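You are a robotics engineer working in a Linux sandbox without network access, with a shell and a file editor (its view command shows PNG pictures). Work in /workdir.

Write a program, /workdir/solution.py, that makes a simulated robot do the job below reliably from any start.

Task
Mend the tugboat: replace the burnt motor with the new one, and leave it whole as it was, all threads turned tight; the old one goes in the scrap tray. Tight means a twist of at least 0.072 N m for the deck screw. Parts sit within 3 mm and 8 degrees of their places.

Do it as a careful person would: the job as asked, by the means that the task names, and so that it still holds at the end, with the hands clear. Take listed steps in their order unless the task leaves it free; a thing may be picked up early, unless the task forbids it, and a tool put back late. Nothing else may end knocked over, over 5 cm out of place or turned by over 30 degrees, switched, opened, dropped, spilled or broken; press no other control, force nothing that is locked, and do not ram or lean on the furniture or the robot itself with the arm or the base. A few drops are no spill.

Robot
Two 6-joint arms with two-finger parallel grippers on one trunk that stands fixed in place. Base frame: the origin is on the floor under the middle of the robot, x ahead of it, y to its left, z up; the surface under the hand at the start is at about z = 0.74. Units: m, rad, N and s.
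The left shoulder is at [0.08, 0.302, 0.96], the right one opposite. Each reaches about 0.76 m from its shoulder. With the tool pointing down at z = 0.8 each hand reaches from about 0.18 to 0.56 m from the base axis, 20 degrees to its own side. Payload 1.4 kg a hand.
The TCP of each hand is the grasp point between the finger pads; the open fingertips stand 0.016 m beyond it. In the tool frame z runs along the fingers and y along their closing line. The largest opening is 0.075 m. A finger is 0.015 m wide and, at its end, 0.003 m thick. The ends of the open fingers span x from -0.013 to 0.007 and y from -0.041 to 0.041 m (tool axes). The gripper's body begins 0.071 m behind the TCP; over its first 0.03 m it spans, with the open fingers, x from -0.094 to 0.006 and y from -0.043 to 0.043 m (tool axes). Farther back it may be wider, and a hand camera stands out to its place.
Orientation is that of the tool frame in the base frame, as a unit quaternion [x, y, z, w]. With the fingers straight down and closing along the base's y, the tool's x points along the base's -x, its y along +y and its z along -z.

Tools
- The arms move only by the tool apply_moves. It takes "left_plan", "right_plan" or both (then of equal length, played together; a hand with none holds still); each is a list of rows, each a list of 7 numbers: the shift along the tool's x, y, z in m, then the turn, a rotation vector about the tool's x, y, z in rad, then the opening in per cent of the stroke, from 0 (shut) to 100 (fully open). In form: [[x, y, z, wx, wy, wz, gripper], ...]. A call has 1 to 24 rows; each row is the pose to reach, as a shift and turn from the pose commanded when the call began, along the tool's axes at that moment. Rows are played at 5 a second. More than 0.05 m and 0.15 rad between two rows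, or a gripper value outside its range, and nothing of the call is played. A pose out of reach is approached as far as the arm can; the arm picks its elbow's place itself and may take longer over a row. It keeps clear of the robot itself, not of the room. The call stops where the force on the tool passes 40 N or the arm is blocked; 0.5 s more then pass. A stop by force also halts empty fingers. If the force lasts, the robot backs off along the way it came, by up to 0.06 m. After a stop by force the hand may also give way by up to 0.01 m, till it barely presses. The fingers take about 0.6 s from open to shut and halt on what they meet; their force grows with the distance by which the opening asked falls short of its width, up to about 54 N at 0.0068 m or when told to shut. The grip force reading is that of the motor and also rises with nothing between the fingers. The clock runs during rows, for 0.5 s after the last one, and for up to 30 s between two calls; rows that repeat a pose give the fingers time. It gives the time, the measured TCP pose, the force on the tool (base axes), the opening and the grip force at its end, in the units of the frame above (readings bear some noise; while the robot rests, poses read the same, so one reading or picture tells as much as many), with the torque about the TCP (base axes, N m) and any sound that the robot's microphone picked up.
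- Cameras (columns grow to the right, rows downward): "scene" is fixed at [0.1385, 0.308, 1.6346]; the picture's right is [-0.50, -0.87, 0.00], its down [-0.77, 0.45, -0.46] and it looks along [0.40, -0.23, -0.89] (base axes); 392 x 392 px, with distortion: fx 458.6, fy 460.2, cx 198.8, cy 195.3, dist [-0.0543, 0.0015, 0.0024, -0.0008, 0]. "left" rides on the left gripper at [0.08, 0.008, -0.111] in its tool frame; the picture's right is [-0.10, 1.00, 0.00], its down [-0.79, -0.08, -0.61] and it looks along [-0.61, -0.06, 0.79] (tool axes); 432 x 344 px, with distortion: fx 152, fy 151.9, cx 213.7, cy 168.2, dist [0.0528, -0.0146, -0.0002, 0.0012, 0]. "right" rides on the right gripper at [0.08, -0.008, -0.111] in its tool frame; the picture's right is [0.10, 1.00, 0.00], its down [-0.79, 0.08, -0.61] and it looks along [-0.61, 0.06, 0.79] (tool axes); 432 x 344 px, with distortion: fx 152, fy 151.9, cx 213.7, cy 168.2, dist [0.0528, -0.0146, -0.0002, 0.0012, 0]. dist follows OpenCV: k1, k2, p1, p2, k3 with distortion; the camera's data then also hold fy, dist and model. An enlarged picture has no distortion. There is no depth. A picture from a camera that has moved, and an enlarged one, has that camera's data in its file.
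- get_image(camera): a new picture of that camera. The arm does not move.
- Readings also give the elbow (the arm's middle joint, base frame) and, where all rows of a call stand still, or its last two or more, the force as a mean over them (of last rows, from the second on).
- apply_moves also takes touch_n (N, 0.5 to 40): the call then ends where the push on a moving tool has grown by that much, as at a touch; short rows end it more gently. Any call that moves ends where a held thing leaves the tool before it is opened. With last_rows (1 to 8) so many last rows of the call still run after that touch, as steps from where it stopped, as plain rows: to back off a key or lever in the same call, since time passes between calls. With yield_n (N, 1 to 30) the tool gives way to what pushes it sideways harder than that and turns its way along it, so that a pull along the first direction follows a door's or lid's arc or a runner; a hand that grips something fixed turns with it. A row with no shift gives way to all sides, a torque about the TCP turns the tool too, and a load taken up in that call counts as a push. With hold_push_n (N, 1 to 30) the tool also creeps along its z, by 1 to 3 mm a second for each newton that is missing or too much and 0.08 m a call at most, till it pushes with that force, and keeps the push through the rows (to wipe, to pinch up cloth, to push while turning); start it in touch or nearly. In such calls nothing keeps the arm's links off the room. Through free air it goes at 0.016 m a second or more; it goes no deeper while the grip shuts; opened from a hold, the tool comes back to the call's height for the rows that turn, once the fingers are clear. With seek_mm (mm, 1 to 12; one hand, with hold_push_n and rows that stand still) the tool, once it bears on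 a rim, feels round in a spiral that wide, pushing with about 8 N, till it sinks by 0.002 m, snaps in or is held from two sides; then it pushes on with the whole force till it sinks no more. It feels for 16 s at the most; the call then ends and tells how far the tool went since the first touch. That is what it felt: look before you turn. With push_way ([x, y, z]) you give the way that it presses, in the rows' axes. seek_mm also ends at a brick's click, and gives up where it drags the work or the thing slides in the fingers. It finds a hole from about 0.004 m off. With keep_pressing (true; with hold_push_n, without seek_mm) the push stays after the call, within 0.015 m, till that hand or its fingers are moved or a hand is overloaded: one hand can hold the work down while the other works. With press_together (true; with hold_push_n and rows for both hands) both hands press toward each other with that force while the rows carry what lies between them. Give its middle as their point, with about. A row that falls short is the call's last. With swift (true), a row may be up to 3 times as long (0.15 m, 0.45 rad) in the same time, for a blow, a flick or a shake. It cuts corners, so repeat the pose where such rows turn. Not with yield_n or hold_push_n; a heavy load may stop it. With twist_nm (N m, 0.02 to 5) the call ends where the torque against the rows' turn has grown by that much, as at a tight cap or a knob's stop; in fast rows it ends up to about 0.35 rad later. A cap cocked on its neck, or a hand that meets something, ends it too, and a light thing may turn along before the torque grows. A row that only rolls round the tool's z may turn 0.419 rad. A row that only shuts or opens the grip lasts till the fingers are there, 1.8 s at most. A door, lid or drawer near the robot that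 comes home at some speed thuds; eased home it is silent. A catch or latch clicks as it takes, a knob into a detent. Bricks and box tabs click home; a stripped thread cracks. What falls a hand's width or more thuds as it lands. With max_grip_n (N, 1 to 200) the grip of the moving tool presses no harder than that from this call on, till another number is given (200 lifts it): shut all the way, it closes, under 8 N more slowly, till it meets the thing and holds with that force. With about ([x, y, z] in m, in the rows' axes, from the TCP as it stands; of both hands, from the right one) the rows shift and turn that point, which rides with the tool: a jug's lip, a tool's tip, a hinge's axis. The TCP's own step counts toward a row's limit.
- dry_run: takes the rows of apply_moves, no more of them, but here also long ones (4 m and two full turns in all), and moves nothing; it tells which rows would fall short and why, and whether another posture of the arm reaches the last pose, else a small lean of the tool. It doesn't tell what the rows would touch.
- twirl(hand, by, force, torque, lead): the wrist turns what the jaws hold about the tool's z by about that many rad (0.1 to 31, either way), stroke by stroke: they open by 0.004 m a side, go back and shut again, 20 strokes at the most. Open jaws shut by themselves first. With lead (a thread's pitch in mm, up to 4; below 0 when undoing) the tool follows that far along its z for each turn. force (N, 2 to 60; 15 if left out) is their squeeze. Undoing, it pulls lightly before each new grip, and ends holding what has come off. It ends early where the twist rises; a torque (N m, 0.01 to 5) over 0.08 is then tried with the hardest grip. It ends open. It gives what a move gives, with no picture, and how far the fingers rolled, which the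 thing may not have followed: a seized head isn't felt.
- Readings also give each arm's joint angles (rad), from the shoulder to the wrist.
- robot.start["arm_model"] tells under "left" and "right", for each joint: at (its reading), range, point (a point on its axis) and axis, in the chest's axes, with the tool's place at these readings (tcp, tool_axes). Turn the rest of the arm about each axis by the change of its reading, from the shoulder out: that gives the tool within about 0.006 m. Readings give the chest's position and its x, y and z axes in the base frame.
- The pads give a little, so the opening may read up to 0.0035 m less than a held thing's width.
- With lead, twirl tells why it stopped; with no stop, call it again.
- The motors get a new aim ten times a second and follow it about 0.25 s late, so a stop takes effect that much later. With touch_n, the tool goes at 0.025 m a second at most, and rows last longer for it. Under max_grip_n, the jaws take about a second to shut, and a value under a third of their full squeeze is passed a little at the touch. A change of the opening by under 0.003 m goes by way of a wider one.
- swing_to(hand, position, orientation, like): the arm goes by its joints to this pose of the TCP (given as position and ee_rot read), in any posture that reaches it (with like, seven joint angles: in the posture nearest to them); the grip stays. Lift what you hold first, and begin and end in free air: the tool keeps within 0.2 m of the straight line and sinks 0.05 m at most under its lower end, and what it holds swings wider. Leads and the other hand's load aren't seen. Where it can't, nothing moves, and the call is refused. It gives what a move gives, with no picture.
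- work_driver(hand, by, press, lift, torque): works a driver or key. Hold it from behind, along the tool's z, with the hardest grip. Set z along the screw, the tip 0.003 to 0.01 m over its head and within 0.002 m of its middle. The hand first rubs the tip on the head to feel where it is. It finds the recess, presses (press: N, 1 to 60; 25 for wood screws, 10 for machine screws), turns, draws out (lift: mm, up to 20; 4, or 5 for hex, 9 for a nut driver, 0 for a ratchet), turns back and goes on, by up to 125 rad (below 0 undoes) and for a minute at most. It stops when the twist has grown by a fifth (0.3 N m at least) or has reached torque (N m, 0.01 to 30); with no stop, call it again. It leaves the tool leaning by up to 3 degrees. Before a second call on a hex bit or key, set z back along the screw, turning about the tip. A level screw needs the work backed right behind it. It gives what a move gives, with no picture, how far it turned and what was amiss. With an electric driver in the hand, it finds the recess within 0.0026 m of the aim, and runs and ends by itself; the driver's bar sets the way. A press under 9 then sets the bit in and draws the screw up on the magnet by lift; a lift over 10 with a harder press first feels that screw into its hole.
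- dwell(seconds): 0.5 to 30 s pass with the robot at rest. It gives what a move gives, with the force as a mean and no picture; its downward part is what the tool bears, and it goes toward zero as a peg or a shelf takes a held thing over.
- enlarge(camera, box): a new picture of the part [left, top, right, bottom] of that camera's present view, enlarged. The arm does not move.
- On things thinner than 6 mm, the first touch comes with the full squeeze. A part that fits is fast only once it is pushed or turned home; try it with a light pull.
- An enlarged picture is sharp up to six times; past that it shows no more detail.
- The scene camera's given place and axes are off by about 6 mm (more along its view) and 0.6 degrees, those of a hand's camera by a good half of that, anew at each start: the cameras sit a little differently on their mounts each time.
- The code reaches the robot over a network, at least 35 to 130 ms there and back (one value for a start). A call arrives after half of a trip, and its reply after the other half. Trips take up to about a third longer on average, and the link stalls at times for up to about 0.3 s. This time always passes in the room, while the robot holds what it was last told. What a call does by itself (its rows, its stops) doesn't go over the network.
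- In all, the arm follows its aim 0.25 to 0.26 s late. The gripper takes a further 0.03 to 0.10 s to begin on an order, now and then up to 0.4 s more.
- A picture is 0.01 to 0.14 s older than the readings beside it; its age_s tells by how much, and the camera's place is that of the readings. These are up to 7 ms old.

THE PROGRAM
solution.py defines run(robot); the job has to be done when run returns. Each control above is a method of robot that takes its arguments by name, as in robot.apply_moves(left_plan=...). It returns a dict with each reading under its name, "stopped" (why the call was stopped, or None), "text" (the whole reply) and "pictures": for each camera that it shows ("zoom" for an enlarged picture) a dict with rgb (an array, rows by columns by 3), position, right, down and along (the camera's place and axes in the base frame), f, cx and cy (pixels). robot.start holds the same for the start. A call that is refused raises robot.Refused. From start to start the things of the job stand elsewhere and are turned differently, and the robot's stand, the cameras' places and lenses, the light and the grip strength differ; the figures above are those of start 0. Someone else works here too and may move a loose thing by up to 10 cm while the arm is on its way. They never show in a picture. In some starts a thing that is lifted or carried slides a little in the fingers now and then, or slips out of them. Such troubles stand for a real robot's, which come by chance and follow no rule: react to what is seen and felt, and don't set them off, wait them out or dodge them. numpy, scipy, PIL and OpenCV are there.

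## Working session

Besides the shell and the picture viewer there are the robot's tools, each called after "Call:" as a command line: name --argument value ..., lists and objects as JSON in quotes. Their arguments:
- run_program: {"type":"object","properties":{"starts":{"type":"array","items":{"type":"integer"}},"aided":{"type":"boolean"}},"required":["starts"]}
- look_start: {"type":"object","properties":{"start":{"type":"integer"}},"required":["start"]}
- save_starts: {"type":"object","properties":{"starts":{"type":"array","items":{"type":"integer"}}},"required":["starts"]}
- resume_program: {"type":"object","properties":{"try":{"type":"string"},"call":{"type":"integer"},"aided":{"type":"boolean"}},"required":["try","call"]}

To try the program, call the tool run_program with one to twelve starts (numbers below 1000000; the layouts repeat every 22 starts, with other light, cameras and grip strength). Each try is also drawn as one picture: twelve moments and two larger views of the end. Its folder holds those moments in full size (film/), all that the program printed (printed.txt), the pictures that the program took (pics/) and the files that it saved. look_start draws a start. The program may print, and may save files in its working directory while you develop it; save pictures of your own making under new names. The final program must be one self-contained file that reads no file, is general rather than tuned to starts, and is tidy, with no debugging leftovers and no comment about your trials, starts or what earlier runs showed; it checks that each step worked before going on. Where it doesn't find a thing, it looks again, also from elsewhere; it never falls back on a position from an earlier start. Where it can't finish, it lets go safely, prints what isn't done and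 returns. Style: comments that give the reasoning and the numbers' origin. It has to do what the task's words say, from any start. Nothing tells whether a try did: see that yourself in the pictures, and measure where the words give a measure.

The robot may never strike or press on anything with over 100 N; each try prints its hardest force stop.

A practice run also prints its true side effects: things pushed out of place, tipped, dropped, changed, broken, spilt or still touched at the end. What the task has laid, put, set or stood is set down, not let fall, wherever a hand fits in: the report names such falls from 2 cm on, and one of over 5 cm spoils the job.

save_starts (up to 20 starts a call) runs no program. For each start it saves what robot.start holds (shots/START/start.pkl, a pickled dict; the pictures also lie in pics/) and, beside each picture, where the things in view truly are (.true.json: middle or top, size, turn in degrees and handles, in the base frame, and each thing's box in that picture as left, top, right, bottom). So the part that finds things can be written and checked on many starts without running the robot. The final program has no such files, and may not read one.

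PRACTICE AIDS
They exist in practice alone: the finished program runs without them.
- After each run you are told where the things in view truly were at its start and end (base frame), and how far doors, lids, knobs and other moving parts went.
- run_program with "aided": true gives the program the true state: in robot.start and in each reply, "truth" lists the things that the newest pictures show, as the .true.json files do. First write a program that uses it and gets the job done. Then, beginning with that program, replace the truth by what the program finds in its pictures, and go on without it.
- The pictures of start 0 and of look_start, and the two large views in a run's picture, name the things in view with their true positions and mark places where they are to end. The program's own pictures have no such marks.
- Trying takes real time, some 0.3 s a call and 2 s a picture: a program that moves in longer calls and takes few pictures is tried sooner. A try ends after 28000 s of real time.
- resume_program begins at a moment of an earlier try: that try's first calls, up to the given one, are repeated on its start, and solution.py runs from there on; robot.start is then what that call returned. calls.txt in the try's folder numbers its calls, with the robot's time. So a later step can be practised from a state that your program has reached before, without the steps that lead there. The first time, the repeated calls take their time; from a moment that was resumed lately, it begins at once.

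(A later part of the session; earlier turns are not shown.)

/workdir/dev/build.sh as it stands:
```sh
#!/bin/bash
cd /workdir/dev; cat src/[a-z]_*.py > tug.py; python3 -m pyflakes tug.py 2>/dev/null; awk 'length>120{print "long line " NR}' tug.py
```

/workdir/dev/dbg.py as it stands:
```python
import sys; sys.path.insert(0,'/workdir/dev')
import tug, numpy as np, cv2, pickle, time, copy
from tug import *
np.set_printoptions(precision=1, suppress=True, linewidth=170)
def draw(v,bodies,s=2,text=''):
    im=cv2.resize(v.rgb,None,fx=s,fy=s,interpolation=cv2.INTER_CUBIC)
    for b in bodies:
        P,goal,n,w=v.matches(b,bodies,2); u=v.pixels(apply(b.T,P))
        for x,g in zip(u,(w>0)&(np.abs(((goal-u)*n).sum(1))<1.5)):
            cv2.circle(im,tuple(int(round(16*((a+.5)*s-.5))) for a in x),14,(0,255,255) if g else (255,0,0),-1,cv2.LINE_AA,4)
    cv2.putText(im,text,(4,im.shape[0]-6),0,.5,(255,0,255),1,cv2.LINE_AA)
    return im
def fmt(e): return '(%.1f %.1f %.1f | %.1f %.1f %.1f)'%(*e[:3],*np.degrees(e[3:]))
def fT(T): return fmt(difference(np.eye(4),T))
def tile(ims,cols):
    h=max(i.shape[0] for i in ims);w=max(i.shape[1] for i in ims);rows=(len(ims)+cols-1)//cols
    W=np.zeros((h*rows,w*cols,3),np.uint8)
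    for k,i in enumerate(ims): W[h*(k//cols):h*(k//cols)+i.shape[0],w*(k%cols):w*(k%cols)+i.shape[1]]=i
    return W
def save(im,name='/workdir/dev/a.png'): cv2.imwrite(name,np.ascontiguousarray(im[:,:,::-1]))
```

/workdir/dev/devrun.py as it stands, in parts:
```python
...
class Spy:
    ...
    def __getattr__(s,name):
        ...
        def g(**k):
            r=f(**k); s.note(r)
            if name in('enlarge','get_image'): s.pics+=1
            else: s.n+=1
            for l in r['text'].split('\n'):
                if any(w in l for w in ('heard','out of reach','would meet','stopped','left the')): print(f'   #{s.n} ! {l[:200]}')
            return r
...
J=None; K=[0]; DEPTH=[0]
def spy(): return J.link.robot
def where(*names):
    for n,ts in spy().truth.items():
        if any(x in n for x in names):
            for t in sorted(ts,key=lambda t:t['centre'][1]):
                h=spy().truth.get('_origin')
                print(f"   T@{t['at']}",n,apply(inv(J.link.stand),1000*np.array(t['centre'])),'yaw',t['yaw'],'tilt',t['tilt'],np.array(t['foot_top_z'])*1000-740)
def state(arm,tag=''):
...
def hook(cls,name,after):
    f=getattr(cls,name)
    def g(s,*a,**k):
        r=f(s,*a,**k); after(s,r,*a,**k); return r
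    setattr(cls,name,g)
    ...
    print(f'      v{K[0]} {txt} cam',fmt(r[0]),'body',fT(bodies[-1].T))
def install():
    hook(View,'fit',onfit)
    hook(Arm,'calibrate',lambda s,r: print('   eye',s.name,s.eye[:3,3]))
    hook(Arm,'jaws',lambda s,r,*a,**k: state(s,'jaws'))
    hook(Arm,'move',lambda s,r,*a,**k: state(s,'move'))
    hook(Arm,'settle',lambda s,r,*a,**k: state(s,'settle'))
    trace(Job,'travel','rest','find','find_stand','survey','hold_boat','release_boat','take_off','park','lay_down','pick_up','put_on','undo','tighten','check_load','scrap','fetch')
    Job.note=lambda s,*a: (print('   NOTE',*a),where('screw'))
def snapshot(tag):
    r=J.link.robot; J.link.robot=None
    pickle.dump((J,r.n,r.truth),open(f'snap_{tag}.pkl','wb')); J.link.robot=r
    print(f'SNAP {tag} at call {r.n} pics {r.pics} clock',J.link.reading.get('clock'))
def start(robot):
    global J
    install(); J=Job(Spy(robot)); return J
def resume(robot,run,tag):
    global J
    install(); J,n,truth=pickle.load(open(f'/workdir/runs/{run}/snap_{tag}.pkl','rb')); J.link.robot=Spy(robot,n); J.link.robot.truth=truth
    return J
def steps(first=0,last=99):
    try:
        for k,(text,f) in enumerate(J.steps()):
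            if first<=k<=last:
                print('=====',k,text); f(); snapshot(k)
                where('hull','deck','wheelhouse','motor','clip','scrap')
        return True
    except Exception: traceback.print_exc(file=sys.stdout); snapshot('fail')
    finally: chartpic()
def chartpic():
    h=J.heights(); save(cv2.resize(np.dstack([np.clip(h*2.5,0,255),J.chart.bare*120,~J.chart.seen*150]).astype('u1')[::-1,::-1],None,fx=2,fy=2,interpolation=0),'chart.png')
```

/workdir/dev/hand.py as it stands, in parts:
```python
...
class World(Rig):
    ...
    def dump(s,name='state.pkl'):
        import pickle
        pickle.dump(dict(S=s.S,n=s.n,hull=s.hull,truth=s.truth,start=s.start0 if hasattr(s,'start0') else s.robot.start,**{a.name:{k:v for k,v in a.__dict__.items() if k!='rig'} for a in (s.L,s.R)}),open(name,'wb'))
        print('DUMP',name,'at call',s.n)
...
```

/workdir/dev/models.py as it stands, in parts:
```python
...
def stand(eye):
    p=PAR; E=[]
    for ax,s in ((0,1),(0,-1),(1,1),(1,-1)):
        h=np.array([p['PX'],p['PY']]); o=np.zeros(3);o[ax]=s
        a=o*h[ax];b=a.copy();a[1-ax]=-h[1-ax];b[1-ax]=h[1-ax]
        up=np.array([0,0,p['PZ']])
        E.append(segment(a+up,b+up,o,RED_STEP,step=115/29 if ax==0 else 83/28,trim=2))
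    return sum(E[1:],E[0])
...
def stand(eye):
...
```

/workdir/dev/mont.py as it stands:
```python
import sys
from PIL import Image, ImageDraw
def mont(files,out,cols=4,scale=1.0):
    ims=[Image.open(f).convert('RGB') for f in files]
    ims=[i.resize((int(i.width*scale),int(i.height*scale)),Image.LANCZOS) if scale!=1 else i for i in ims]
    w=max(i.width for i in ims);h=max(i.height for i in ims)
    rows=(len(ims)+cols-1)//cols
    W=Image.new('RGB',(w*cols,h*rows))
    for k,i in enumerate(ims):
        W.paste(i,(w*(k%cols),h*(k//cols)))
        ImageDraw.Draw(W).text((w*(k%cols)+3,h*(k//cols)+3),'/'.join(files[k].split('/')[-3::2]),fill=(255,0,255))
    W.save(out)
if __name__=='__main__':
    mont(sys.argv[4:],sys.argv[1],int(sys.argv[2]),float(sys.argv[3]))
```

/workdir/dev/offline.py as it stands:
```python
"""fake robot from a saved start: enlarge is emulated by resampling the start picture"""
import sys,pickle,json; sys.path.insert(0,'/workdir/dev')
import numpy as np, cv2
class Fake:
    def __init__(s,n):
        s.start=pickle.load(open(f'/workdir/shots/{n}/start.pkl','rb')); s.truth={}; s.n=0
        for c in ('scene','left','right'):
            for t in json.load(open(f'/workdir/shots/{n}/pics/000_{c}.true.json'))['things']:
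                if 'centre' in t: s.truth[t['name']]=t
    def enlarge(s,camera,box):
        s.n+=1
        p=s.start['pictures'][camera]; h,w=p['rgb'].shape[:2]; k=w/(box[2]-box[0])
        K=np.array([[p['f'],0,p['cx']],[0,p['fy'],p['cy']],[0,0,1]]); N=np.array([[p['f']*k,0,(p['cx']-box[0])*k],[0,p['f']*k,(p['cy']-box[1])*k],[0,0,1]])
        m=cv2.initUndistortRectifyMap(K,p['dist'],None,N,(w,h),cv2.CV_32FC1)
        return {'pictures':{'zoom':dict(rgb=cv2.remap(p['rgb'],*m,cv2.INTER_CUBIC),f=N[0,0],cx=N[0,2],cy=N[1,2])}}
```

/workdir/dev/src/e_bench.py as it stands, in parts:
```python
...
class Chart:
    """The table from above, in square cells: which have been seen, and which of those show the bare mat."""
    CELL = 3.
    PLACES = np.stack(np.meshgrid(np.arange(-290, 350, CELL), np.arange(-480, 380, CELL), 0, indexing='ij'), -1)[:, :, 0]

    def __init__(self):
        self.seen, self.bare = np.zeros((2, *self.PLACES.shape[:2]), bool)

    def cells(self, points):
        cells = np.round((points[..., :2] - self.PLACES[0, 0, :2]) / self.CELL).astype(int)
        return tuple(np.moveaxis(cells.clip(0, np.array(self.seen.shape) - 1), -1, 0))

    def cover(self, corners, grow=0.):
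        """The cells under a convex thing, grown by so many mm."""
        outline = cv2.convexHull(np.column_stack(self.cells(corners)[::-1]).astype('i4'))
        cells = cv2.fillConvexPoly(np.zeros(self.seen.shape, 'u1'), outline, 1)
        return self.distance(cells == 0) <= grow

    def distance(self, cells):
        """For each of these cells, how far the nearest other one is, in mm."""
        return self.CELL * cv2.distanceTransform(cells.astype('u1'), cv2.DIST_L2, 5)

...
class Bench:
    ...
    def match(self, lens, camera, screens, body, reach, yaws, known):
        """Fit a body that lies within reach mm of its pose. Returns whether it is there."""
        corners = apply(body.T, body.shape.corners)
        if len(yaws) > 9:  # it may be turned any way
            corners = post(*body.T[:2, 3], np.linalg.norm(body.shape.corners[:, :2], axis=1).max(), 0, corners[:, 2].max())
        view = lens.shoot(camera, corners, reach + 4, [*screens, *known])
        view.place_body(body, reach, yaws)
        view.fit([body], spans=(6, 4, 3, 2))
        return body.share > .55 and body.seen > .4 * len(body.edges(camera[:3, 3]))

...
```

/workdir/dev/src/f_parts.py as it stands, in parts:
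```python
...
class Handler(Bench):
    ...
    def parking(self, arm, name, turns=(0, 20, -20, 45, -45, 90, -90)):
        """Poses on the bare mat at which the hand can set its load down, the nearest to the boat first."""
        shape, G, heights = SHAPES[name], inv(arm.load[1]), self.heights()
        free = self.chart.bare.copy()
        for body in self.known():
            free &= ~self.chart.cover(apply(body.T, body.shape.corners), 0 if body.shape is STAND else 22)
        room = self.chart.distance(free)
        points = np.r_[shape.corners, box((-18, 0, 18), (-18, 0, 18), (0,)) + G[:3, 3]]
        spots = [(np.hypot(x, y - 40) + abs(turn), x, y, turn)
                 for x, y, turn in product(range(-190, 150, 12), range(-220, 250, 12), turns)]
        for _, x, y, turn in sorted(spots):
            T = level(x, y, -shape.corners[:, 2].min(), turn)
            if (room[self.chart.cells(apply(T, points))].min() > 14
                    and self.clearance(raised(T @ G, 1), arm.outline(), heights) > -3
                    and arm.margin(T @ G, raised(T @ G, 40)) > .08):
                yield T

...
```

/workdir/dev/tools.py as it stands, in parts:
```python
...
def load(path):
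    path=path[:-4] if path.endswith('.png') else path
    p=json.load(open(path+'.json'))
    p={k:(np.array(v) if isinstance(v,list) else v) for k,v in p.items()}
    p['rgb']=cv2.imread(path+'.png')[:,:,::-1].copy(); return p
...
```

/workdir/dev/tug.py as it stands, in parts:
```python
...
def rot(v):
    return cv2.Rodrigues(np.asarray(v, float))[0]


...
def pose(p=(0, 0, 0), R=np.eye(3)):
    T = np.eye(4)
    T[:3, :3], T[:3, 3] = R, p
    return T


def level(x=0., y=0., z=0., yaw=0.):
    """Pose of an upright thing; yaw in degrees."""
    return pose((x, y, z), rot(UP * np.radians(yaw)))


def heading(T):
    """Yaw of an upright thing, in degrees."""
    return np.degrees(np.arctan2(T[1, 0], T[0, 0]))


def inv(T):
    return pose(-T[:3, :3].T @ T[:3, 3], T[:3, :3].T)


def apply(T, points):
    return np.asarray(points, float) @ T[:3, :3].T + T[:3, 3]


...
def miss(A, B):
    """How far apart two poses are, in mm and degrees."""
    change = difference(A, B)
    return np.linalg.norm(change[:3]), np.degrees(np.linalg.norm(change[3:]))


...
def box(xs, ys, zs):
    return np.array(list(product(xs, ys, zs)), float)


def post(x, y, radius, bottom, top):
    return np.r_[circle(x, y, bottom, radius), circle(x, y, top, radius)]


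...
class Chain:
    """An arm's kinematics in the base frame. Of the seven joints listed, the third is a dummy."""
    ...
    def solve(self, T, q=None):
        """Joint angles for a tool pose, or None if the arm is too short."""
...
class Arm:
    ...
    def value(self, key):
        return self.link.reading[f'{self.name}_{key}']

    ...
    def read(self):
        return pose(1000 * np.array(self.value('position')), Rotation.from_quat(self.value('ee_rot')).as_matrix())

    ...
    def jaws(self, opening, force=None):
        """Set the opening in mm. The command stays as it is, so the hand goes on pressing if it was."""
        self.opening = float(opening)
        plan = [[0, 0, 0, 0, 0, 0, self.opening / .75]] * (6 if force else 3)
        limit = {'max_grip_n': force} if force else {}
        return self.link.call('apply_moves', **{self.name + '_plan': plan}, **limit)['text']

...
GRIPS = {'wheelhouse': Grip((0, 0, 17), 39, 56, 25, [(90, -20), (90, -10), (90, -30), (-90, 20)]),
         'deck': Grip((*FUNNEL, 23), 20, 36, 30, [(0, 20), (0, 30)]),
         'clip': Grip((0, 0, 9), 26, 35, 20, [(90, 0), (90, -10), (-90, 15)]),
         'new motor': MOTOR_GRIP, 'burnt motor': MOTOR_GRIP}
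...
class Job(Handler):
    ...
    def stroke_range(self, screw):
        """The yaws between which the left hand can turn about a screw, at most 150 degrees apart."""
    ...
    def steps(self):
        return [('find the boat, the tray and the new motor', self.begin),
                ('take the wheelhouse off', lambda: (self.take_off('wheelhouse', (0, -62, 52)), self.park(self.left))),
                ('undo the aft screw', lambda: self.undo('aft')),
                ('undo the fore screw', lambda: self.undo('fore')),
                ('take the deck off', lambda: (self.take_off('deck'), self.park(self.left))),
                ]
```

```bash
cd /workdir/dev; python3 - <<'E'
s=open('src/e_bench.py').read()
s=s.replace("return self.CELL * cv2.distanceTransform(cells.astype('u1'), cv2.DIST_L2, 5)","return self.CELL * cv2.distanceTransform(cells.astype('u1'), cv2.DIST_L2, 5).clip(0, 999)")
s=s.replace("""    PLACES = np.stack(np.meshgrid(np.arange(-290, 350, CELL), np.arange(-480, 380, CELL), 0, indexing='ij'), -1)[:, :, 0]""","""    PLACES = np.mgrid[-290:350:CELL, -480:380:CELL, 0:1][..., 0].transpose(1, 2, 0)""")
s=s.replace("""            corners = post(*body.T[:2, 3], np.linalg.norm(body.shape.corners[:, :2], axis=1).max(), 0, corners[:, 2].max())""","""            radius = np.linalg.norm(body.shape.corners[:, :2], axis=1).max()
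            corners = post(*body.T[:2, 3], radius, 0, corners[:, 2].max())""")
open('src/e_bench.py','w').write(s)
s=open('devrun.py').read()
s=s.replace("""            if name in('enlarge','get_image'): s.pics+=1
            else: s.n+=1""","""            s.pics+=name in('enlarge','get_image'); s.n+=1""")
s=s.replace("def install():\n","OUT=sys.stdout\ndef say(*a): print(*a,file=OUT); print(*a)\ndef install():\n    sys.stdout=open('log.txt','w',buffering=1)\n")
s=s.replace("""    print(f'SNAP {tag}""","""    say(f'SNAP {tag}""")
s=s.replace("except Exception: traceback.print_exc(file=sys.stdout); snapshot('fail')","except Exception as e: traceback.print_exc(file=sys.stdout); say('FAIL',repr(e)); snapshot('fail')")
open('devrun.py','w').write(s)
E
./build.sh
cat >> offline.py <<'E'

import tug
from tug import *
class Kin(Fake):
    """perfect arms, no physics"""
    class Refused(Exception): pass
    def __init__(s,n):
        super().__init__(n); s.r=dict(s.start); s.rows=0; s.log=[]
        s.chain={a:Chain(s.start['arm_model'][a],pose((0,0,960))) for a in('left','right')}
    def apply_moves(s,left_plan=None,right_plan=None,**k):
        r=dict(s.r,text='',stopped=None)
        for a,plan in(('left',left_plan),('right',right_plan)):
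            if plan is None: continue
            assert 1<=len(plan)<=24; s.rows+=len(plan)+3
            T0=pose(1000*np.array(r[a+'_position']),Rotation.from_quat(r[a+'_ee_rot']).as_matrix()); q=np.array(r[a+'_joint angles'])[Chain.USED]; P=T0
            for row in plan:
                T=T0@pose(1000*np.array(row[:3]),rot(row[3:6])); m=miss(P,T); P=T
                assert m[0]<58 and m[1]<11,m
                q2=s.chain[a].solve(T,q)
                if q2 is None: r['text']='out of reach'; print('OUT OF REACH'); break
                q=q2
            r[a+'_position']=T[:3,3]/1000; r[a+'_ee_rot']=Rotation.from_matrix(T[:3,:3]).as_quat(); r[a+'_joint angles']=np.insert(q,2,0); r[a+'_finger_gap']=row[6]*.00075
        s.r=r; return r
def stub(J,f):
    """replace the vision by the truth"""
    b=1000*np.array(f.truth['tugboat hull']['centre'][:2])
    def place(n,z):
        t=f.truth[n]; return level(*(1000*np.array(t['centre'][:2])-b),z,t['yaw']-90)
    def find_stand():
        old=J.link.stand; J.link.stand=level(*b,740); J.hull=np.eye(4)
        for a in(J.left,J.right): a.aim=inv(J.link.stand)@old@a.aim
    def survey():
        c=J.chart; c.seen[:]=True; c.bare[:]=True
        c.bare&=~c.cover(apply(place('cross screwdriver',0),box((-17,17),(-102,102),(0,))),5)
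        c.bare&=~c.cover(box((75,145),(159,249),(0,)),3)
        c.bare&=~c.cover(box((max(190,place('new motor',0)[0,3]+35),400),(-230,230),(0,)))
    def find(n):
        if n=='new motor' and n not in J.loose: J.loose[n]=place(n,7.5)@level(0,-6,0)
        if n=='scrap tray': J.loose[n]=place(n,0)@level(yaw=90)
    J.find_stand,J.survey,J.find=find_stand,survey,find
    J.look=lambda *a,**k:True
    J.locate=lambda *a,**k:True
    J.check_load=lambda *a,**k:True
    J.chart.add=lambda *a:None
    for a in(J.left,J.right):
        a.calibrate=lambda:None; a.shoot=lambda *a,**k:None
    def close_on(arm,name,where):
        arm.jaws(GRIPS[name].width); arm.load=name,inv(arm.true)@where; return True
    J.close_on=close_on
E
cat > plan_test.py <<'E'
from dbg import *
from offline import *
import traceback
from multiprocessing import Pool
def one(S):
    f=Kin(S); J=Job(f); stub(J,f); t=time.time(); out=f'{S}: '
    J.undo=J.tighten=lambda s: J.notes.append(J.stroke_range(s))
    J.notes=[]
    ld=J.lay_down
    def lay(arm,T,*a,**k): J.notes.append(f'{arm.name[0]}:{arm.load[0][:5]}({T[0,3]:.0f},{T[1,3]:.0f},{heading(T):.0f})'); return ld(arm,T,*a,**k)
    J.lay_down=lay
    try:
        for text,g in J.steps(): g()
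    except Exception as e: out+=f'FAIL at {text}: {e!r} '+(traceback.format_exc() if not isinstance(e,Failed) else '')
    return out+' '.join(str(n if isinstance(n,str) else [int(x) for x in n]) for n in J.notes)+f' rows {f.rows} {time.time()-t:.0f}s'
if __name__=='__main__':
    for r in Pool(4).imap(one,[int(a) for a in sys.argv[1:]] or range(22)): print(r)
E
nproc; export OMP_NUM_THREADS=1 OPENBLAS_NUM_THREADS=1; python3 plan_test.py
```

```text
2
0: l:wheel(86,44,0) [-87, 62] [-95, 55] l:deck(-94,80,0) rows 410 4s
1: l:wheel(-94,44,0) [-87, 62] [-92, 57] l:deck(-70,200,0) rows 397 5s
2: l:wheel(-94,44,0) [-90, 60] [-105, 45] l:deck(-70,200,0) rows 416 8s
3: l:wheel(86,20,0) [-95, 55] [-102, 47] l:deck(-94,44,0) rows 400 4s
4: l:wheel(-94,-4,0) [-90, 60] [-95, 55] l:deck(98,44,0) rows 444 4s
5: l:wheel(-94,44,0) [-87, 62] [-92, 57] l:deck(110,56,20) rows 410 4s
6: l:wheel(-94,44,0) [-82, 67] [-92, 57] l:deck(-70,200,0) rows 421 7s
7: l:wheel(-94,68,0) [-95, 55] [-95, 25] l:deck(2,224,0) rows 418 8s
8: l:wheel(86,44,0) [-87, 62] [-92, 57] l:deck(-94,44,0) rows 407 3s
9: l:wheel(86,44,0) [-87, 62] [-95, 55] l:deck(-94,44,0) rows 408 4s
10: l:wheel(-94,44,0) [-90, 60] [-105, 45] l:deck(-70,200,0) rows 428 4s
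11: l:wheel(-94,44,0) [-87, 62] [-92, 57] l:deck(98,44,0) rows 428 3s
12: l:wheel(-94,44,0) [-87, 62] [-92, 57] l:deck(98,44,0) rows 391 4s
13: l:wheel(86,20,0) [-95, 55] [-102, 47] l:deck(-94,44,0) rows 405 3s
14: l:wheel(-94,44,0) [-90, 60] [-95, 55] l:deck(-70,200,0) rows 433 4s
15: l:wheel(86,44,0) [-87, 62] [-92, 57] l:deck(-94,44,0) rows 428 4s
16: l:wheel(86,44,0) [-87, 62] [-92, 57] l:deck(-94,44,0) rows 428 4s
17: l:wheel(-94,44,0) [-90, 60] [-95, 55] l:deck(-70,200,0) rows 415 4s
18: l:wheel(-94,44,0) [-87, 62] [-92, 57] l:deck(98,44,0) rows 409 3s
19: l:wheel(86,44,0) [-87, 62] [-92, 57] l:deck(-94,44,0) rows 429 3s
20: l:wheel(86,44,0) [-92, 57] [-97, 52] l:deck(-94,44,0) rows 389 3s
21: l:wheel(-82,116,0) [-87, 62] [-92, 57] l:deck(98,44,0) rows 413 2s
```

```bash
cd /workdir/dev; sed -i 's/spots = \[(np.hypot(x, y - 40) + abs(turn), x, y, turn)/spots = [(np.hypot(x + 40, y - 40) + abs(turn), x, y, turn)/' src/f_parts.py; ./build.sh
```

```text
(no output)
```

Call:
run_program --starts '[0,16]' --aided true

```text
start 0: the program ran to its end; ended at 146 s after 82 calls; force stops 0; side effects: none; picture: runs/023_start0/film.png
truly, at the start (base frame, m): tugboat hull middle [0.415, 0.176, 0.775], turned -90.0 degrees; new motor middle [0.506, 0.098, 0.748], turned 62.0 degrees; boat deck middle [0.415, 0.176, 0.805], turned -90.0 degrees; wheelhouse middle [0.415, 0.154, 0.808], turned -90.0 degrees; scrap tray top [0.48, -0.028, 0.744], turned -88.0 degrees; cross screwdriver middle [0.303, 0.042, 0.755], turned -109.0 degrees; screw tray middle [0.525, 0.38, 0.746], turned -90.0 degrees; scrap tray middle [0.48, -0.028, 0.752], turned -88.0 degrees; tugboat leaflet middle [0.707, 0.152, 0.873], turned -99.0 degrees
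truly, at the end (base frame, m): tugboat hull middle [0.415, 0.175, 0.775], turned -89.0 degrees; new motor middle [0.506, 0.098, 0.748], turned 62.0 degrees; boat deck middle [0.415, 0.175, 0.805], turned -89.0 degrees; deck screw middle [0.423, 0.245, 0.789], turned -89.0 degrees; deck screw middle [0.409, 0.139, 0.789], turned -89.0 degrees; wheelhouse middle [0.319, 0.219, 0.756], turned -90.0 degrees; scrap tray top [0.48, -0.028, 0.744], turned -88.0 degrees; cross screwdriver middle [0.303, 0.042, 0.755], turned -109.0 degrees; screw tray middle [0.525, 0.38, 0.746], turned -90.0 degrees; scrap tray middle [0.48, -0.028, 0.752], turned -88.0 degrees; tugboat leaflet middle [0.707, 0.152, 0.873], turned -99.0 degrees
SNAP 0 at call 33 pics 26 clock 19.7
SNAP 1 at call 82 pics 40 clock 145.9

start 16: the program ran to its end; ended at 123 s after 69 calls; force stops 1, the hardest at 43 N; side effects: tug deck is still touched; picture: runs/023_start16/film.png
truly, at the start (base frame, m): tugboat hull middle [0.465, 0.176, 0.775], turned -90.0 degrees; new motor middle [0.434, -0.011, 0.748], turned 18.0 degrees; boat deck middle [0.465, 0.176, 0.805], turned -90.0 degrees; wheelhouse middle [0.465, 0.154, 0.808], turned -90.0 degrees; scrap tray top [0.625, -0.084, 0.744], turned 24.0 degrees; cross screwdriver middle [0.31, -0.082, 0.755], turned -85.0 degrees; screw tray middle [0.575, 0.38, 0.746], turned -90.0 degrees; scrap tray middle [0.625, -0.084, 0.752], turned 24.0 degrees
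truly, at the end (base frame, m): tugboat hull middle [0.363, 0.242, 0.802], turned -90.0 degrees; new motor middle [0.434, -0.011, 0.748], turned 18.0 degrees; boat deck middle [0.364, 0.241, 0.832], turned -90.0 degrees; wheelhouse middle [0.365, 0.219, 0.834], turned -90.0 degrees; scrap tray top [0.625, -0.084, 0.744], turned 24.0 degrees; screw tray middle [0.575, 0.38, 0.746], turned -90.0 degrees; cross screwdriver middle [0.31, -0.082, 0.755], turned -85.0 degrees; tugboat leaflet middle [0.757, 0.243, 0.873], turned -87.0 degrees; scrap tray middle [0.625, -0.084, 0.752], turned 24.0 degrees
SNAP 0 at call 31 pics 23 clock 32.5
SNAP 1 at call 69 pics 35 clock 123.0
```

```bash
cd /workdir; cut -c1-200 runs/023_start0/log.txt
```

```text
===== 0 find the boat, the tray and the new motor
#0 rest right
#1 rest left
#2 find_stand
      v1 386/434 cam (-0.0 -0.0 0.0 | -0.0 -0.0 -0.0) body (-64.4 83.9 -0.4 | 0.9 -0.2 0.2)
   #5 jaws right tip [-155.  -485.7  223. ] off (2.0 -2.0 -1.5 | -0.9 -0.1 0.3) F [-4.2  0.7 -2.4] M [-0.02, 0.05, 0.0] gap 24.8 ff 0.1
   #7 jaws right tip [-154.8 -485.7  223.1] off (2.2 -2.0 -1.4 | -0.9 -0.2 0.3) F [-5.3 -0.1 -1.8] M [-0.1, 0.01, -0.06] gap 74.6 ff 0.1
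   eye right [  78.2   -8.8 -108.9]
   #9 jaws left tip [-146.7  243.5  223.5] off (-1.8 -2.9 -1.0 | -0.4 0.1 0.2) F [3.3 2.5 2.4] M [0.04, 0.01, -0.07] gap 25.1 ff 0.1
   #11 jaws left tip [-146.   242.8  223.7] off (-1.1 -3.6 -0.8 | -0.4 0.2 0.3) F [2.7 3.1 0.8] M [-0.01, -0.02, -0.02] gap 74.9 ff 0.0
   eye left [  77.5    6.2 -111. ]
#12 survey
      v2 168/174 260/260 cam (-3.8 4.7 9.3 | -0.3 -0.0 0.3) body (-0.1 -0.4 0.0 | 0.0 -0.0 -0.0)
#14 .travel left (-156.8 64.5 172.9 | 18.9 164.0 -2.5)
      v3 97/101 187/215 cam (0.9 8.9 2.6 | -0.1 -1.1 3.1) body (0.1 0.1 0.0 | -0.0 0.0 0.3)
#17 find scrap tray
      v4 16/51 cam (0.0 -0.0 0.0 | -0.0 -0.0 0.0) body (-273.3 -139.2 -0.0 | -0.0 0.0 88.1)
      v5 8/72 cam (0.0 0.0 -0.0 | 0.0 0.0 0.0) body (7.1 54.0 0.0 | -0.0 0.0 104.1)
      v6 21/86 cam (0.0 0.0 -0.0 | 0.0 -0.0 0.0) body (-57.2 -99.6 0.0 | 0.0 -0.0 157.5)
      v7 9/57 cam (-0.0 -0.0 -0.0 | 0.0 0.0 -0.0) body (41.2 -208.3 0.0 | -0.0 0.0 111.6)
      v8 98/117 cam (0.0 0.0 -0.0 | 0.0 0.0 0.0) body (58.5 -203.1 0.1 | -0.1 -0.5 -87.7)
#24 find new motor
      v9 42/130 cam (-0.0 0.0 -0.0 | -0.0 0.0 0.0) body (92.0 230.9 7.5 | 0.0 0.0 159.3)
      v10 47/108 cam (-0.0 0.0 -0.0 | 0.0 0.0 0.0) body (-21.7 -103.8 7.5 | 0.0 0.0 -90.1)
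      v11 19/59 cam (0.0 0.0 0.0 | 0.0 -0.0 0.0) body (45.5 -263.9 7.5 | 0.0 -0.0 15.8)
      v12 21/131 cam (0.0 -0.0 0.0 | -0.0 -0.0 0.0) body (-99.5 -151.6 7.5 | 0.0 -0.0 -24.1)
      v13 23/150 cam (-0.0 0.0 -0.0 | 0.0 0.0 0.0) body (-102.6 -148.8 7.5 | -0.0 -0.0 -97.7)
      v14 28/61 cam (0.0 -0.0 0.0 | -0.0 -0.0 -0.0) body (43.4 15.1 7.5 | -0.0 -0.0 74.8)
      v15 85/135 cam (-0.0 0.0 0.0 | 0.0 -0.0 0.0) body (88.0 -82.4 7.5 | -0.1 0.0 -30.2)
SNAP 0 at call 33 pics 26 clock 19.7
   T@32 tugboat hull [-0.6 -7.9 35. ] yaw -90.0 tilt 0 [ 8. 63.]
   T@32 scrap tray [  63.8 -212.1   12. ] yaw -88.0 tilt 0 [ 0. 25.]
   T@32 wheelhouse [ -0.7 -29.9  68. ] yaw -90.0 tilt 0 [51. 84.]
   T@32 boat deck [-0.6 -7.9 65. ] yaw -90.0 tilt 0 [44. 86.]
   T@32 new motor [ 90.2 -86.2   8. ] yaw 62.0 tilt 0 [ 0. 15.]
   T@31 deck screw [ 8.6 62.1 49. ] yaw -90.0 tilt 0 [44. 55.]
===== 1 take the wheelhouse off
#33 take_off wheelhouse (0, -62, 52)
#33 .travel left (0.2 -16.6 127.6 | 116.7 -116.1 20.6) 56
      v16 118/136 236/237 cam (-1.9 -2.4 -1.9 | 0.6 0.5 0.2) body (0.2 0.4 0.0 | -0.0 0.0 -0.1)
#35 .hold_boat (0, -62, 52)
      v17 130/136 212/219 cam (1.1 -2.0 0.9 | 2.0 4.0 -1.9) body (-0.1 0.0 0.0 | -0.0 -0.0 -0.3)
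   #38 move right tip [ -0.3 -60.2  68.3] off (-0.3 1.3 1.3 | 0.0 0.3 0.1) F [-4.4 -4.4  3.5] M [0.01, 0.13, 0.01] gap 0.0 ff 40.1
      v18 126/135 185/198 cam (0.7 -1.1 -0.8 | 0.1 0.5 -0.2) body (-0.4 -0.4 0.0 | -0.0 -0.0 -0.3)
   #43 settle right tip [ -0.6 -61.9  60.4] off (-0.7 -0.3 -1.6 | -0.2 -0.0 -0.1) F [ 3.1  1.9 -1. ] M [-0.06, 0.03, 0.0] gap 0.0 ff 40.1
      v19 124/135 175/195 cam (0.1 -0.1 -1.1 | -0.2 0.1 0.0) body (-0.4 -0.9 0.1 | -0.0 -0.1 -0.4)
   #48 settle right tip [ -1.3 -62.9  63.3] off (-1.4 -1.4 1.3 | -0.1 0.1 0.2) F [ 1.2  0.7 -1.2] M [0.01, 0.01, 0.07] gap 0.0 ff 39.7
      v20 125/136 182/196 cam (-0.6 0.2 -0.1 | 0.0 0.1 0.1) body (-0.4 -1.1 0.1 | -0.1 -0.1 -0.4)
   #52 settle right tip [  0.7 -61.4  61.6] off (0.6 0.2 -0.4 | -0.1 0.1 -0.1) F [ 2.4  2.7 -1.3] M [-0.06, 0.08, 0.0] gap 0.0 ff 39.7
      v21 125/135 178/194 cam (-0.3 0.2 -0.0 | 0.0 0.0 0.0) body (-0.3 -1.2 0.1 | -0.1 -0.1 -0.4)
   #54 move right tip [  1.  -59.6  52.5] off (0.8 1.9 4.3 | 0.5 -0.5 -0.0) F [-3.8 -3.   4.7] M [-0.11, 0.04, -0.03] gap 0.0 ff 39.6
   #58 settle left tip [ -0.7 -22.2  93.7] off (-0.2 0.9 1.6 | -0.1 -0.1 0.0) F [ 0.9  0.2 -0.1] M [0.0, 0.04, -0.03] gap 56.1 ff 0.0
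      v22 61/85 198/198 cam (0.2 -0.4 -0.0 | 0.2 -0.1 0.1) body (0.2 -0.3 0.1 | -0.1 -0.1 -0.1)
   #60 settle left tip [ -0.3 -21.6  90.8] off (-0.3 0.4 -1.3 | 0.3 0.1 -0.0) F [-3.1  1.  -1. ] M [-0.02, 0.0, -0.01] gap 56.1 ff 0.1
      v23 65/84 196/196 cam (-0.4 -0.4 0.0 | -0.0 0.0 -0.0) body (0.3 -0.0 0.1 | -0.1 -0.1 -0.1)
   #62 settle left tip [  0.9 -22.   92.1] off (0.7 -0.1 -0.1 | -0.2 -0.0 -0.2) F [0.7 0.8 1.5] M [0.0, 0.02, 0.01] gap 56.1 ff 0.1
      v24 62/85 194/194 cam (0.1 0.0 0.1 | 0.0 -0.0 0.0) body (0.2 -0.0 0.1 | -0.1 -0.1 -0.0)
   #64 move left tip [ -0.9 -23.   69. ] off (-1.0 -1.1 0.8 | -0.1 -0.1 -0.2) F [0.9 0.9 2.9] M [-0.01, 0.04, -0.06] gap 56.1 ff 0.1
      v25 64/67 150/152 cam (0.6 0.7 0.2 | -0.0 -0.1 0.1) body (0.2 -0.1 0.1 | -0.1 -0.1 -0.0)
   #66 jaws left tip [  0.6 -23.4  68.4] off (-0.1 -2.1 -0.0 | -0.4 0.0 -0.2) F [2.5 0.1 1.6] M [0.1, 0.03, -0.02] gap 39.3 ff 20.9
   #67 move left tip [  0.2 -19.6  77.5] off (0.2 2.0 -4.5 | 1.3 0.3 0.0) F [  3.3  -0.5 -12.4] M [-0.13, -0.02, -0.06] gap 39.3 ff 21.0
   #68 ! heard: pop
   #68 move left tip [  0.5 -20.1 103.6] off (0.4 1.7 -0.5 | 0.5 0.3 0.5) F [ 3.2 -1.2 -3.5] M [0.06, -0.03, 0.03] gap 39.3 ff 21.3
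#68 .check_load left
      v26 71/76 cam (-0.0 0.0 -0.0 | -0.0 -0.0 -0.0) body (-6.9 -0.0 31.6 | -117.6 117.9 -18.1)
#69 .release_boat
   #70 move right tip [ -0.6 -59.2  64.7] off (-0.7 2.2 1.5 | 0.7 -0.2 0.3) F [ 4.9  3.8 -4.6] M [0.13, -0.01, 0.03] gap 0.0 ff 39.5
   #71 move right tip [ -9.  -79.1 102.9] off (1.1 0.2 0.5 | 0.1 -0.5 0.2) F [ 5.3  4.3 -3.7] M [0.05, -0.08, -0.08] gap 0.0 ff 40.2
#71 ..rest right
      v27 88/92 61/61 cam (0.1 0.3 -0.2 | 0.0 0.0 0.0) body (0.1 -0.4 0.1 | -0.1 -0.1 0.6)
#73 park left
#73 .travel left (-94.0 47.0 67.2 | 117.6 -117.9 18.1)
      v28 40/45 148/160 cam (0.4 0.6 0.4 | 0.1 -0.2 0.0) body (-0.3 -0.7 0.1 | -0.1 -0.0 0.7)
   #77 move left tip [-95.5  42.2  51.6] off (-1.4 -0.2 -0.8 | 0.4 0.1 -0.2) F [ 0.3  0.4 -0.1] M [0.03, 0.02, -0.02] gap 39.3 ff 21.2
#77 .lay_down left (-94.0 44.0 -0.0 | 0.0 0.0 0.0)
   #78 move left tip [-95.1  42.4  26.1] off (-1.0 0.1 0.6 | 0.3 0.3 -0.2) F [-1.7 -0.5  2.6] M [-0.06, 0.06, 0.02] gap 39.3 ff 21.6
   #79 move left tip [-97.   41.5  16.6] off (-2.8 -0.8 2.1 | -0.1 0.5 -0.3) F [-4.   2.4 10.5] M [0.12, -0.12, 0.03] gap 39.3 ff 21.1
   #80 jaws left tip [-95.3  41.5  14.8] off (-1.3 -0.8 0.3 | -0.0 -0.1 -0.2) F [0.6 0.2 1.5] M [0.0, 0.07, -0.05] gap 56.1 ff 0.1
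   #81 move left tip [-92.9  42.2  26.4] off (1.1 -0.1 1.9 | -0.0 -0.0 -0.0) F [ 1.  -1.1 -3.8] M [-0.06, -0.08, -0.01] gap 56.1 ff 0.0
   #82 move left tip [-94.2  42.5  56.1] off (-0.2 0.2 1.7 | -0.0 -0.0 -0.0) F [-0.9 -1.  -3.9] M [-0.03, -0.07, 0.03] gap 56.1 ff 0.2
SNAP 1 at call 82 pics 40 clock 145.9
   T@81 tugboat hull [-0.6 -8.9 35. ] yaw -89.0 tilt 0 [ 8. 63.]
   T@81 scrap tray [  63.8 -212.1   12. ] yaw -88.0 tilt 0 [ 0. 25.]
   T@81 wheelhouse [-96.5  35.4  16. ] yaw -90.0 tilt 0 [ 0. 33.]
   T@81 boat deck [-0.6 -8.9 65. ] yaw -89.0 tilt 0 [44. 86.]
   T@81 new motor [ 90.2 -86.2   8. ] yaw 62.0 tilt 0 [ 0. 15.]
   T@81 deck screw [ -6.7 -44.9  49. ] yaw -89.0 tilt 0 [44. 55.]
   T@81 deck screw [ 7.6 61.1 49. ] yaw -89.0 tilt 0 [44. 55.]
```

```bash
cd /workdir; cut -c1-170 runs/023_start16/log.txt | grep -v "^   T@" | sed -n '8,75p'; cd runs/023_start0;  python3 ../../dev/mont.py ../../dev/m0.png 3 0.8 v008.jpg v015.jpg v010.jpg v019.jpg v025.jpg v026.jpg
```

```text
      v4 119/394 cam (0.0 -0.0 0.0 | -0.0 0.0 -0.0) body (221.0 226.1 -0.0 | 0.2 -0.2 -176.7)
#7 .travel left (-203.0 93.8 192.9 | 32.7 151.9 -7.2)
      v5 125/359 cam (0.0 -0.0 0.0 | -0.0 -0.0 -0.0) body (-17.4 77.9 -0.1 | 0.3 0.1 7.0)
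      v6 74/293 cam (-0.0 -0.0 0.0 | -0.0 0.0 -0.0) body (-273.4 -317.8 -0.0 | -0.0 -0.3 1.6)
      v7 142/354 cam (-0.0 0.0 0.0 | 0.0 -0.0 0.0) body (-16.6 97.9 -0.2 | 0.1 -0.2 -178.4)
      v8 45/218 cam (-0.0 -0.0 -0.0 | -0.0 0.0 -0.0) body (303.9 225.2 0.0 | -0.0 0.0 122.3)
#13 .travel left (12.7 78.0 192.9 | 19.9 153.9 -4.4)
      v9 304/322 cam (-0.0 0.0 -0.0 | 0.0 -0.0 -0.0) body (-12.2 75.9 0.1 | -0.4 0.5 1.8)
   #17 jaws right tip [-225.5 -469.5  224.7] off (-2.6 -0.5 0.2 | -0.2 0.1 0.1) F [2.9 0.3 1.7] M [-0.02, -0.03, 0.01] gap 25.3 ff 0.0
   #19 jaws right tip [-225.6 -469.3  224.8] off (-2.7 -0.3 0.3 | -0.2 0.1 0.2) F [ 2.3  0.7 -0.8] M [0.03, 0.0, -0.03] gap 75.0 ff 0.0
   eye right [  80.8   -8.5 -108.6]
   #21 jaws left tip [ 31.7  -1.3 179.3] off (0.4 -0.7 0.4 | 0.0 -0.1 -0.3) F [-6.7  2.3 -1.5] M [0.0, -0.08, 0.05] gap 25.0 ff 0.1
   #23 jaws left tip [ 31.5  -1.4 179.6] off (0.2 -0.8 0.7 | 0.0 -0.0 -0.2) F [-0.6 -0.4  0.8] M [0.0, 0.03, 0.03] gap 75.0 ff 0.1
   eye left [  82.9    4.9 -110.3]
#24 survey
      v10 86/145 234/249 cam (-0.7 -2.7 -1.8 | -0.1 0.6 0.7) body (-0.5 -0.1 -0.0 | 0.0 0.0 -0.9)
#27 find scrap tray
      v11 69/113 cam (-0.0 0.0 0.0 | -0.0 -0.0 -0.0) body (154.9 -265.1 -0.2 | -0.3 0.8 -155.0)
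#29 find new motor
      v12 89/133 cam (0.0 -0.0 0.0 | -0.0 -0.0 0.0) body (-39.2 -193.2 7.4 | -0.1 0.0 -71.7)
SNAP 0 at call 31 pics 23 clock 32.5
===== 1 take the wheelhouse off
#31 take_off wheelhouse (0, -62, 52)
#31 .travel left (0.0 -16.7 127.6 | 116.4 -116.4 20.5) 56
      v13 118/144 234/237 cam (1.6 -0.9 2.2 | 0.1 -1.0 0.1) body (0.2 -0.0 -0.0 | 0.0 0.0 -0.0)
#33 .hold_boat (0, -62, 52)
      v14 131/136 213/223 cam (10.2 -4.0 -8.1 | -2.0 0.6 1.5) body (-0.4 -0.5 -0.0 | 0.0 -0.0 -0.2)
   #36 move right tip [ -0.7 -62.3  66.4] off (-0.8 -0.3 -0.5 | -0.4 0.3 -0.0) F [-6.7 -5.4  3.7] M [-0.08, 0.06, 0.08] gap 0.0 ff 38.6
      v15 126/135 183/199 cam (0.8 -0.9 0.0 | -0.0 0.2 -0.1) body (-0.4 -0.9 -0.0 | -0.0 -0.0 -0.3)
   #39 settle right tip [ -0.1 -61.5  61.8] off (-0.3 0.5 -0.2 | 0.0 -0.0 0.1) F [-4.9 -3.   1.5] M [-0.09, 0.01, -0.03] gap 0.0 ff 38.1
      v16 125/136 178/197 cam (-2.2 1.7 -0.7 | -0.1 0.1 0.3) body (-0.4 -1.3 -0.0 | -0.0 -0.1 -0.4)
   #41 settle right tip [  0.9 -61.8  62.6] off (0.7 0.2 0.6 | 0.0 -0.2 0.1) F [1.  0.6 0.6] M [-0.1, 0.02, -0.02] gap 0.0 ff 38.2
      v17 125/135 181/197 cam (0.1 0.1 0.1 | 0.0 0.0 0.0) body (-0.4 -1.3 0.0 | -0.0 -0.1 -0.4)
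   #43 move right tip [  0.4 -59.9  52.6] off (0.2 2.0 4.4 | 0.5 -0.4 0.1) F [-2.2 -2.4  5. ] M [-0.08, 0.05, 0.02] gap 0.0 ff 38.4
   #47 settle left tip [ -1.6 -23.5  92. ] off (-0.9 -0.2 -0.1 | 0.0 0.3 0.1) F [-2.   0.  -1.8] M [-0.02, -0.03, 0.01] gap 55.9 ff 0.1
      v18 69/90 202/203 cam (-0.2 0.2 -0.5 | 0.1 -0.2 0.1) body (0.1 -0.8 0.0 | -0.0 -0.1 0.0)
   #49 settle left tip [  0.1 -23.1  92.1] off (0.0 -0.4 0.1 | -0.0 -0.3 -0.3) F [-2.1 -0.6 -1.3] M [-0.06, -0.03, 0.0] gap 55.9 ff 0.0
      v19 61/84 201/202 cam (-0.0 0.1 0.1 | -0.0 -0.0 0.0) body (0.2 -0.6 0.0 | -0.0 -0.1 -0.0)
   #51 move left tip [ -0.4 -21.8  67.4] off (-0.5 0.8 -0.7 | -0.0 0.4 -0.1) F [-2.2 -0.5  2.1] M [0.08, 0.07, 0.01] gap 55.9 ff 0.1
      v20 56/64 146/157 cam (-0.3 -0.8 0.2 | -0.0 -0.0 -0.1) body (0.2 -0.2 0.0 | -0.0 -0.1 -0.1)
   #53 jaws left tip [ -0.5 -23.2  66.1] off (-0.4 0.2 -2.1 | -0.0 -0.1 -0.1) F [-0.2  0.4  0.9] M [-0.09, -0.04, 0.01] gap 38.8 ff 20.8
   #54 move left tip [ -0.  -19.7  77. ] off (-0.1 2.2 -4.9 | 1.1 0.3 -0.1) F [ 1.6 -2.1 -9.7] M [-0.04, -0.03, 0.04] gap 38.8 ff 21.0
   #55 move left tip [  0.1 -13.8  94.2] off (0.0 7.6 -9.6 | 3.0 0.2 0.1) F [  2.   -0.2 -13.9] M [0.06, -0.07, 0.0] gap 38.8 ff 21.2
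#55 .check_load left
      v21 74/76 cam (0.0 -0.0 0.0 | 0.0 0.0 0.0) body (-6.2 -0.2 28.7 | -115.4 115.7 -21.4)
#56 .release_boat
   #57 move right tip [  2.4 -53.8  77.2] off (2.2 7.7 13.5 | 2.9 -1.4 0.6) F [ 4.4  4.1 -1.5] M [0.11, 0.05, 0.04] gap 0.0 ff 38.0
   #58 move right tip [-11.4 -80.1 100.5] off (-1.2 -0.4 -1.8 | -0.1 0.3 0.2) F [ 5.2  4.  -4.1] M [0.08, -0.04, -0.01] gap 0.0 ff 38.4
#58 ..rest right
      v22 88/102 31/51 cam (-0.4 0.2 -0.4 | 0.0 0.1 0.0) body (-0.4 -0.4 0.0 | -0.0 -0.1 -0.7)
#60 park left
#60 .travel left (-94.0 48.6 64.0 | 115.4 -115.7 21.4)
      v23 101/105 10/188 cam (-0.2 -1.0 1.6 | -0.3 -0.3 0.3) body (-0.3 -0.5 0.0 | -0.0 -0.1 -0.7)
      v24 101/105 10/188 cam (-0.2 -1.0 1.6 | -0.3 -0.3 0.3) body (-0.3 -0.5 0.0 | -0.0 -0.1 -0.7)
   #64 move left tip [-98.4  46.5  55.8] off (-3.9 -7.7 5.9 | -2.9 1.4 0.1) F [-7.3 -5.6  6.2] M [0.19, -0.1, 0.15] gap 38.6 ff 20.7
#64 .lay_down left (-94.0 56.0 -0.0 | 0.0 0.0 0.0)
   #65 move left tip [-99.4  38.5  43.4] off (-4.9 -14.6 19.9 | -7.4 1.2 -0.1) F [-3.2  9.1 27.3] M [0.17, -0.01, 0.08] gap 37.2 ff 20.5
   #66 ! stopped in row 7 (left hand): the force on the tool passed its limit at 43 N (the readings are from after the stop); the commanded pose is now the measured one
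   #66 move left tip [-99.2  34.3  45.7] off (0.0 0.0 0.0 | 0.0 0.0 0.0) F [-0.8  5.2 12.9] M [0.29, -0.12, 0.1] gap 37.1 ff 26.8
   #67 jaws left tip [-99.4  31.6  47.1] off (-0.1 -2.5 1.3 | -1.0 0.2 0.1) F [-1.7  2.5  9. ] M [0.08, -0.07, 0.05] gap 47.9 ff 0.1
   #68 move left tip [-100.4   35.2   50. ] off (-1.1 0.7 -5.6 | 0.8 0.2 -0.3) F [ 2.6  0.8 -4.7] M [-0.15, -0.05, 0.04] gap 47.9 ff 0.1
   #69 move left tip [-101.3   36.3   82.7] off (-2.0 1.7 -2.9 | 1.1 0.3 -0.1) F [ 0.   0.7 -5.4] M [-0.02, -0.03, -0.03] gap 48.3 ff 0.0
SNAP 1 at call 69 pics 35 clock 123.0
```

View /workdir/dev/m0.png

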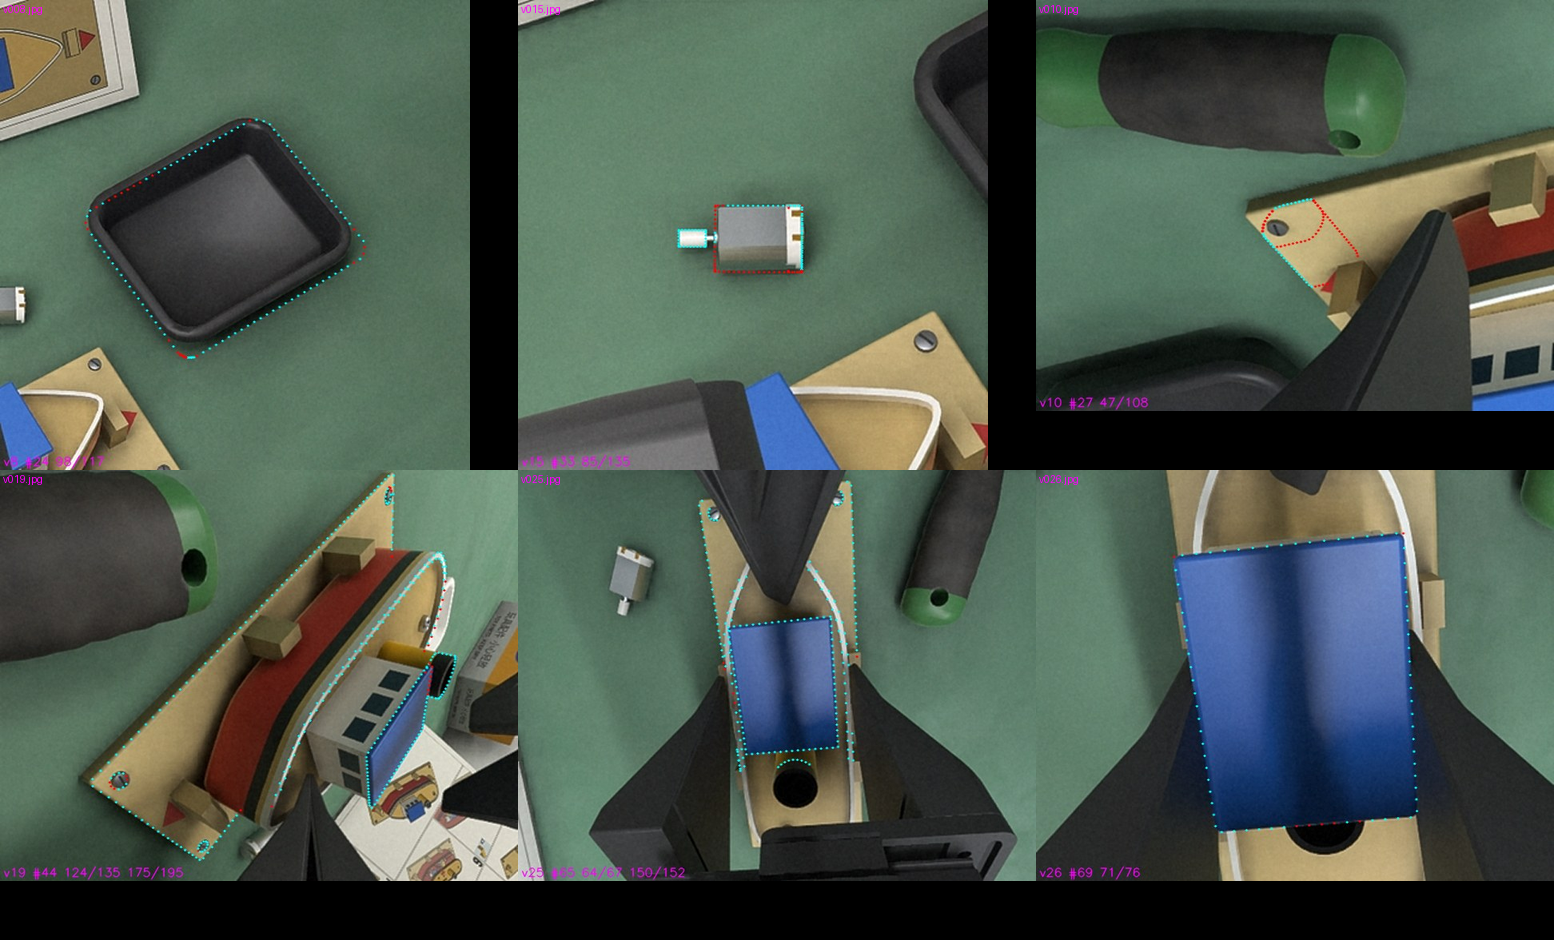

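```bash
cd /workdir/dev; python3 - <<'E'
s=open('devrun.py').read()
s=s.replace("""                h=spy().truth.get('_origin')
                print(f"   T@{t['at']}",n,apply(inv(J.link.stand),1000*np.array(t['centre']))""","""                print(f"   T@{t['at']}",n,1000*np.array(t['centre'])-origin()""")
s=s.replace("def where(*names):","""def origin():
    p=J.link.stand[:2,3]; return np.r_[np.round((p-[15,26])/50)*50+[15,26],740]
DATA=[]
def rec(s,r,*a,**k): DATA.append((s.name,s.chain,s.command,s.read,s.q,s.value('force'),s.value('torque'),k.get('free',True)))
def where(*names):""")
s=s.replace("    hook(View,'fit',onfit)","    hook(View,'fit',onfit); hook(Arm,'follow',rec)")
s=s.replace("    finally: chartpic()","    finally: chartpic(); pickle.dump(DATA,open('data.pkl','wb'))")
open('devrun.py','w').write(s)
E
cat > /workdir/solution.py <<'E'
import sys; sys.path.insert(0,'/workdir/dev')
import devrun as D
def run(robot):
    D.resume(robot,'023_start0',1); D.steps(2,4)
E
```

```text
(no output)
```

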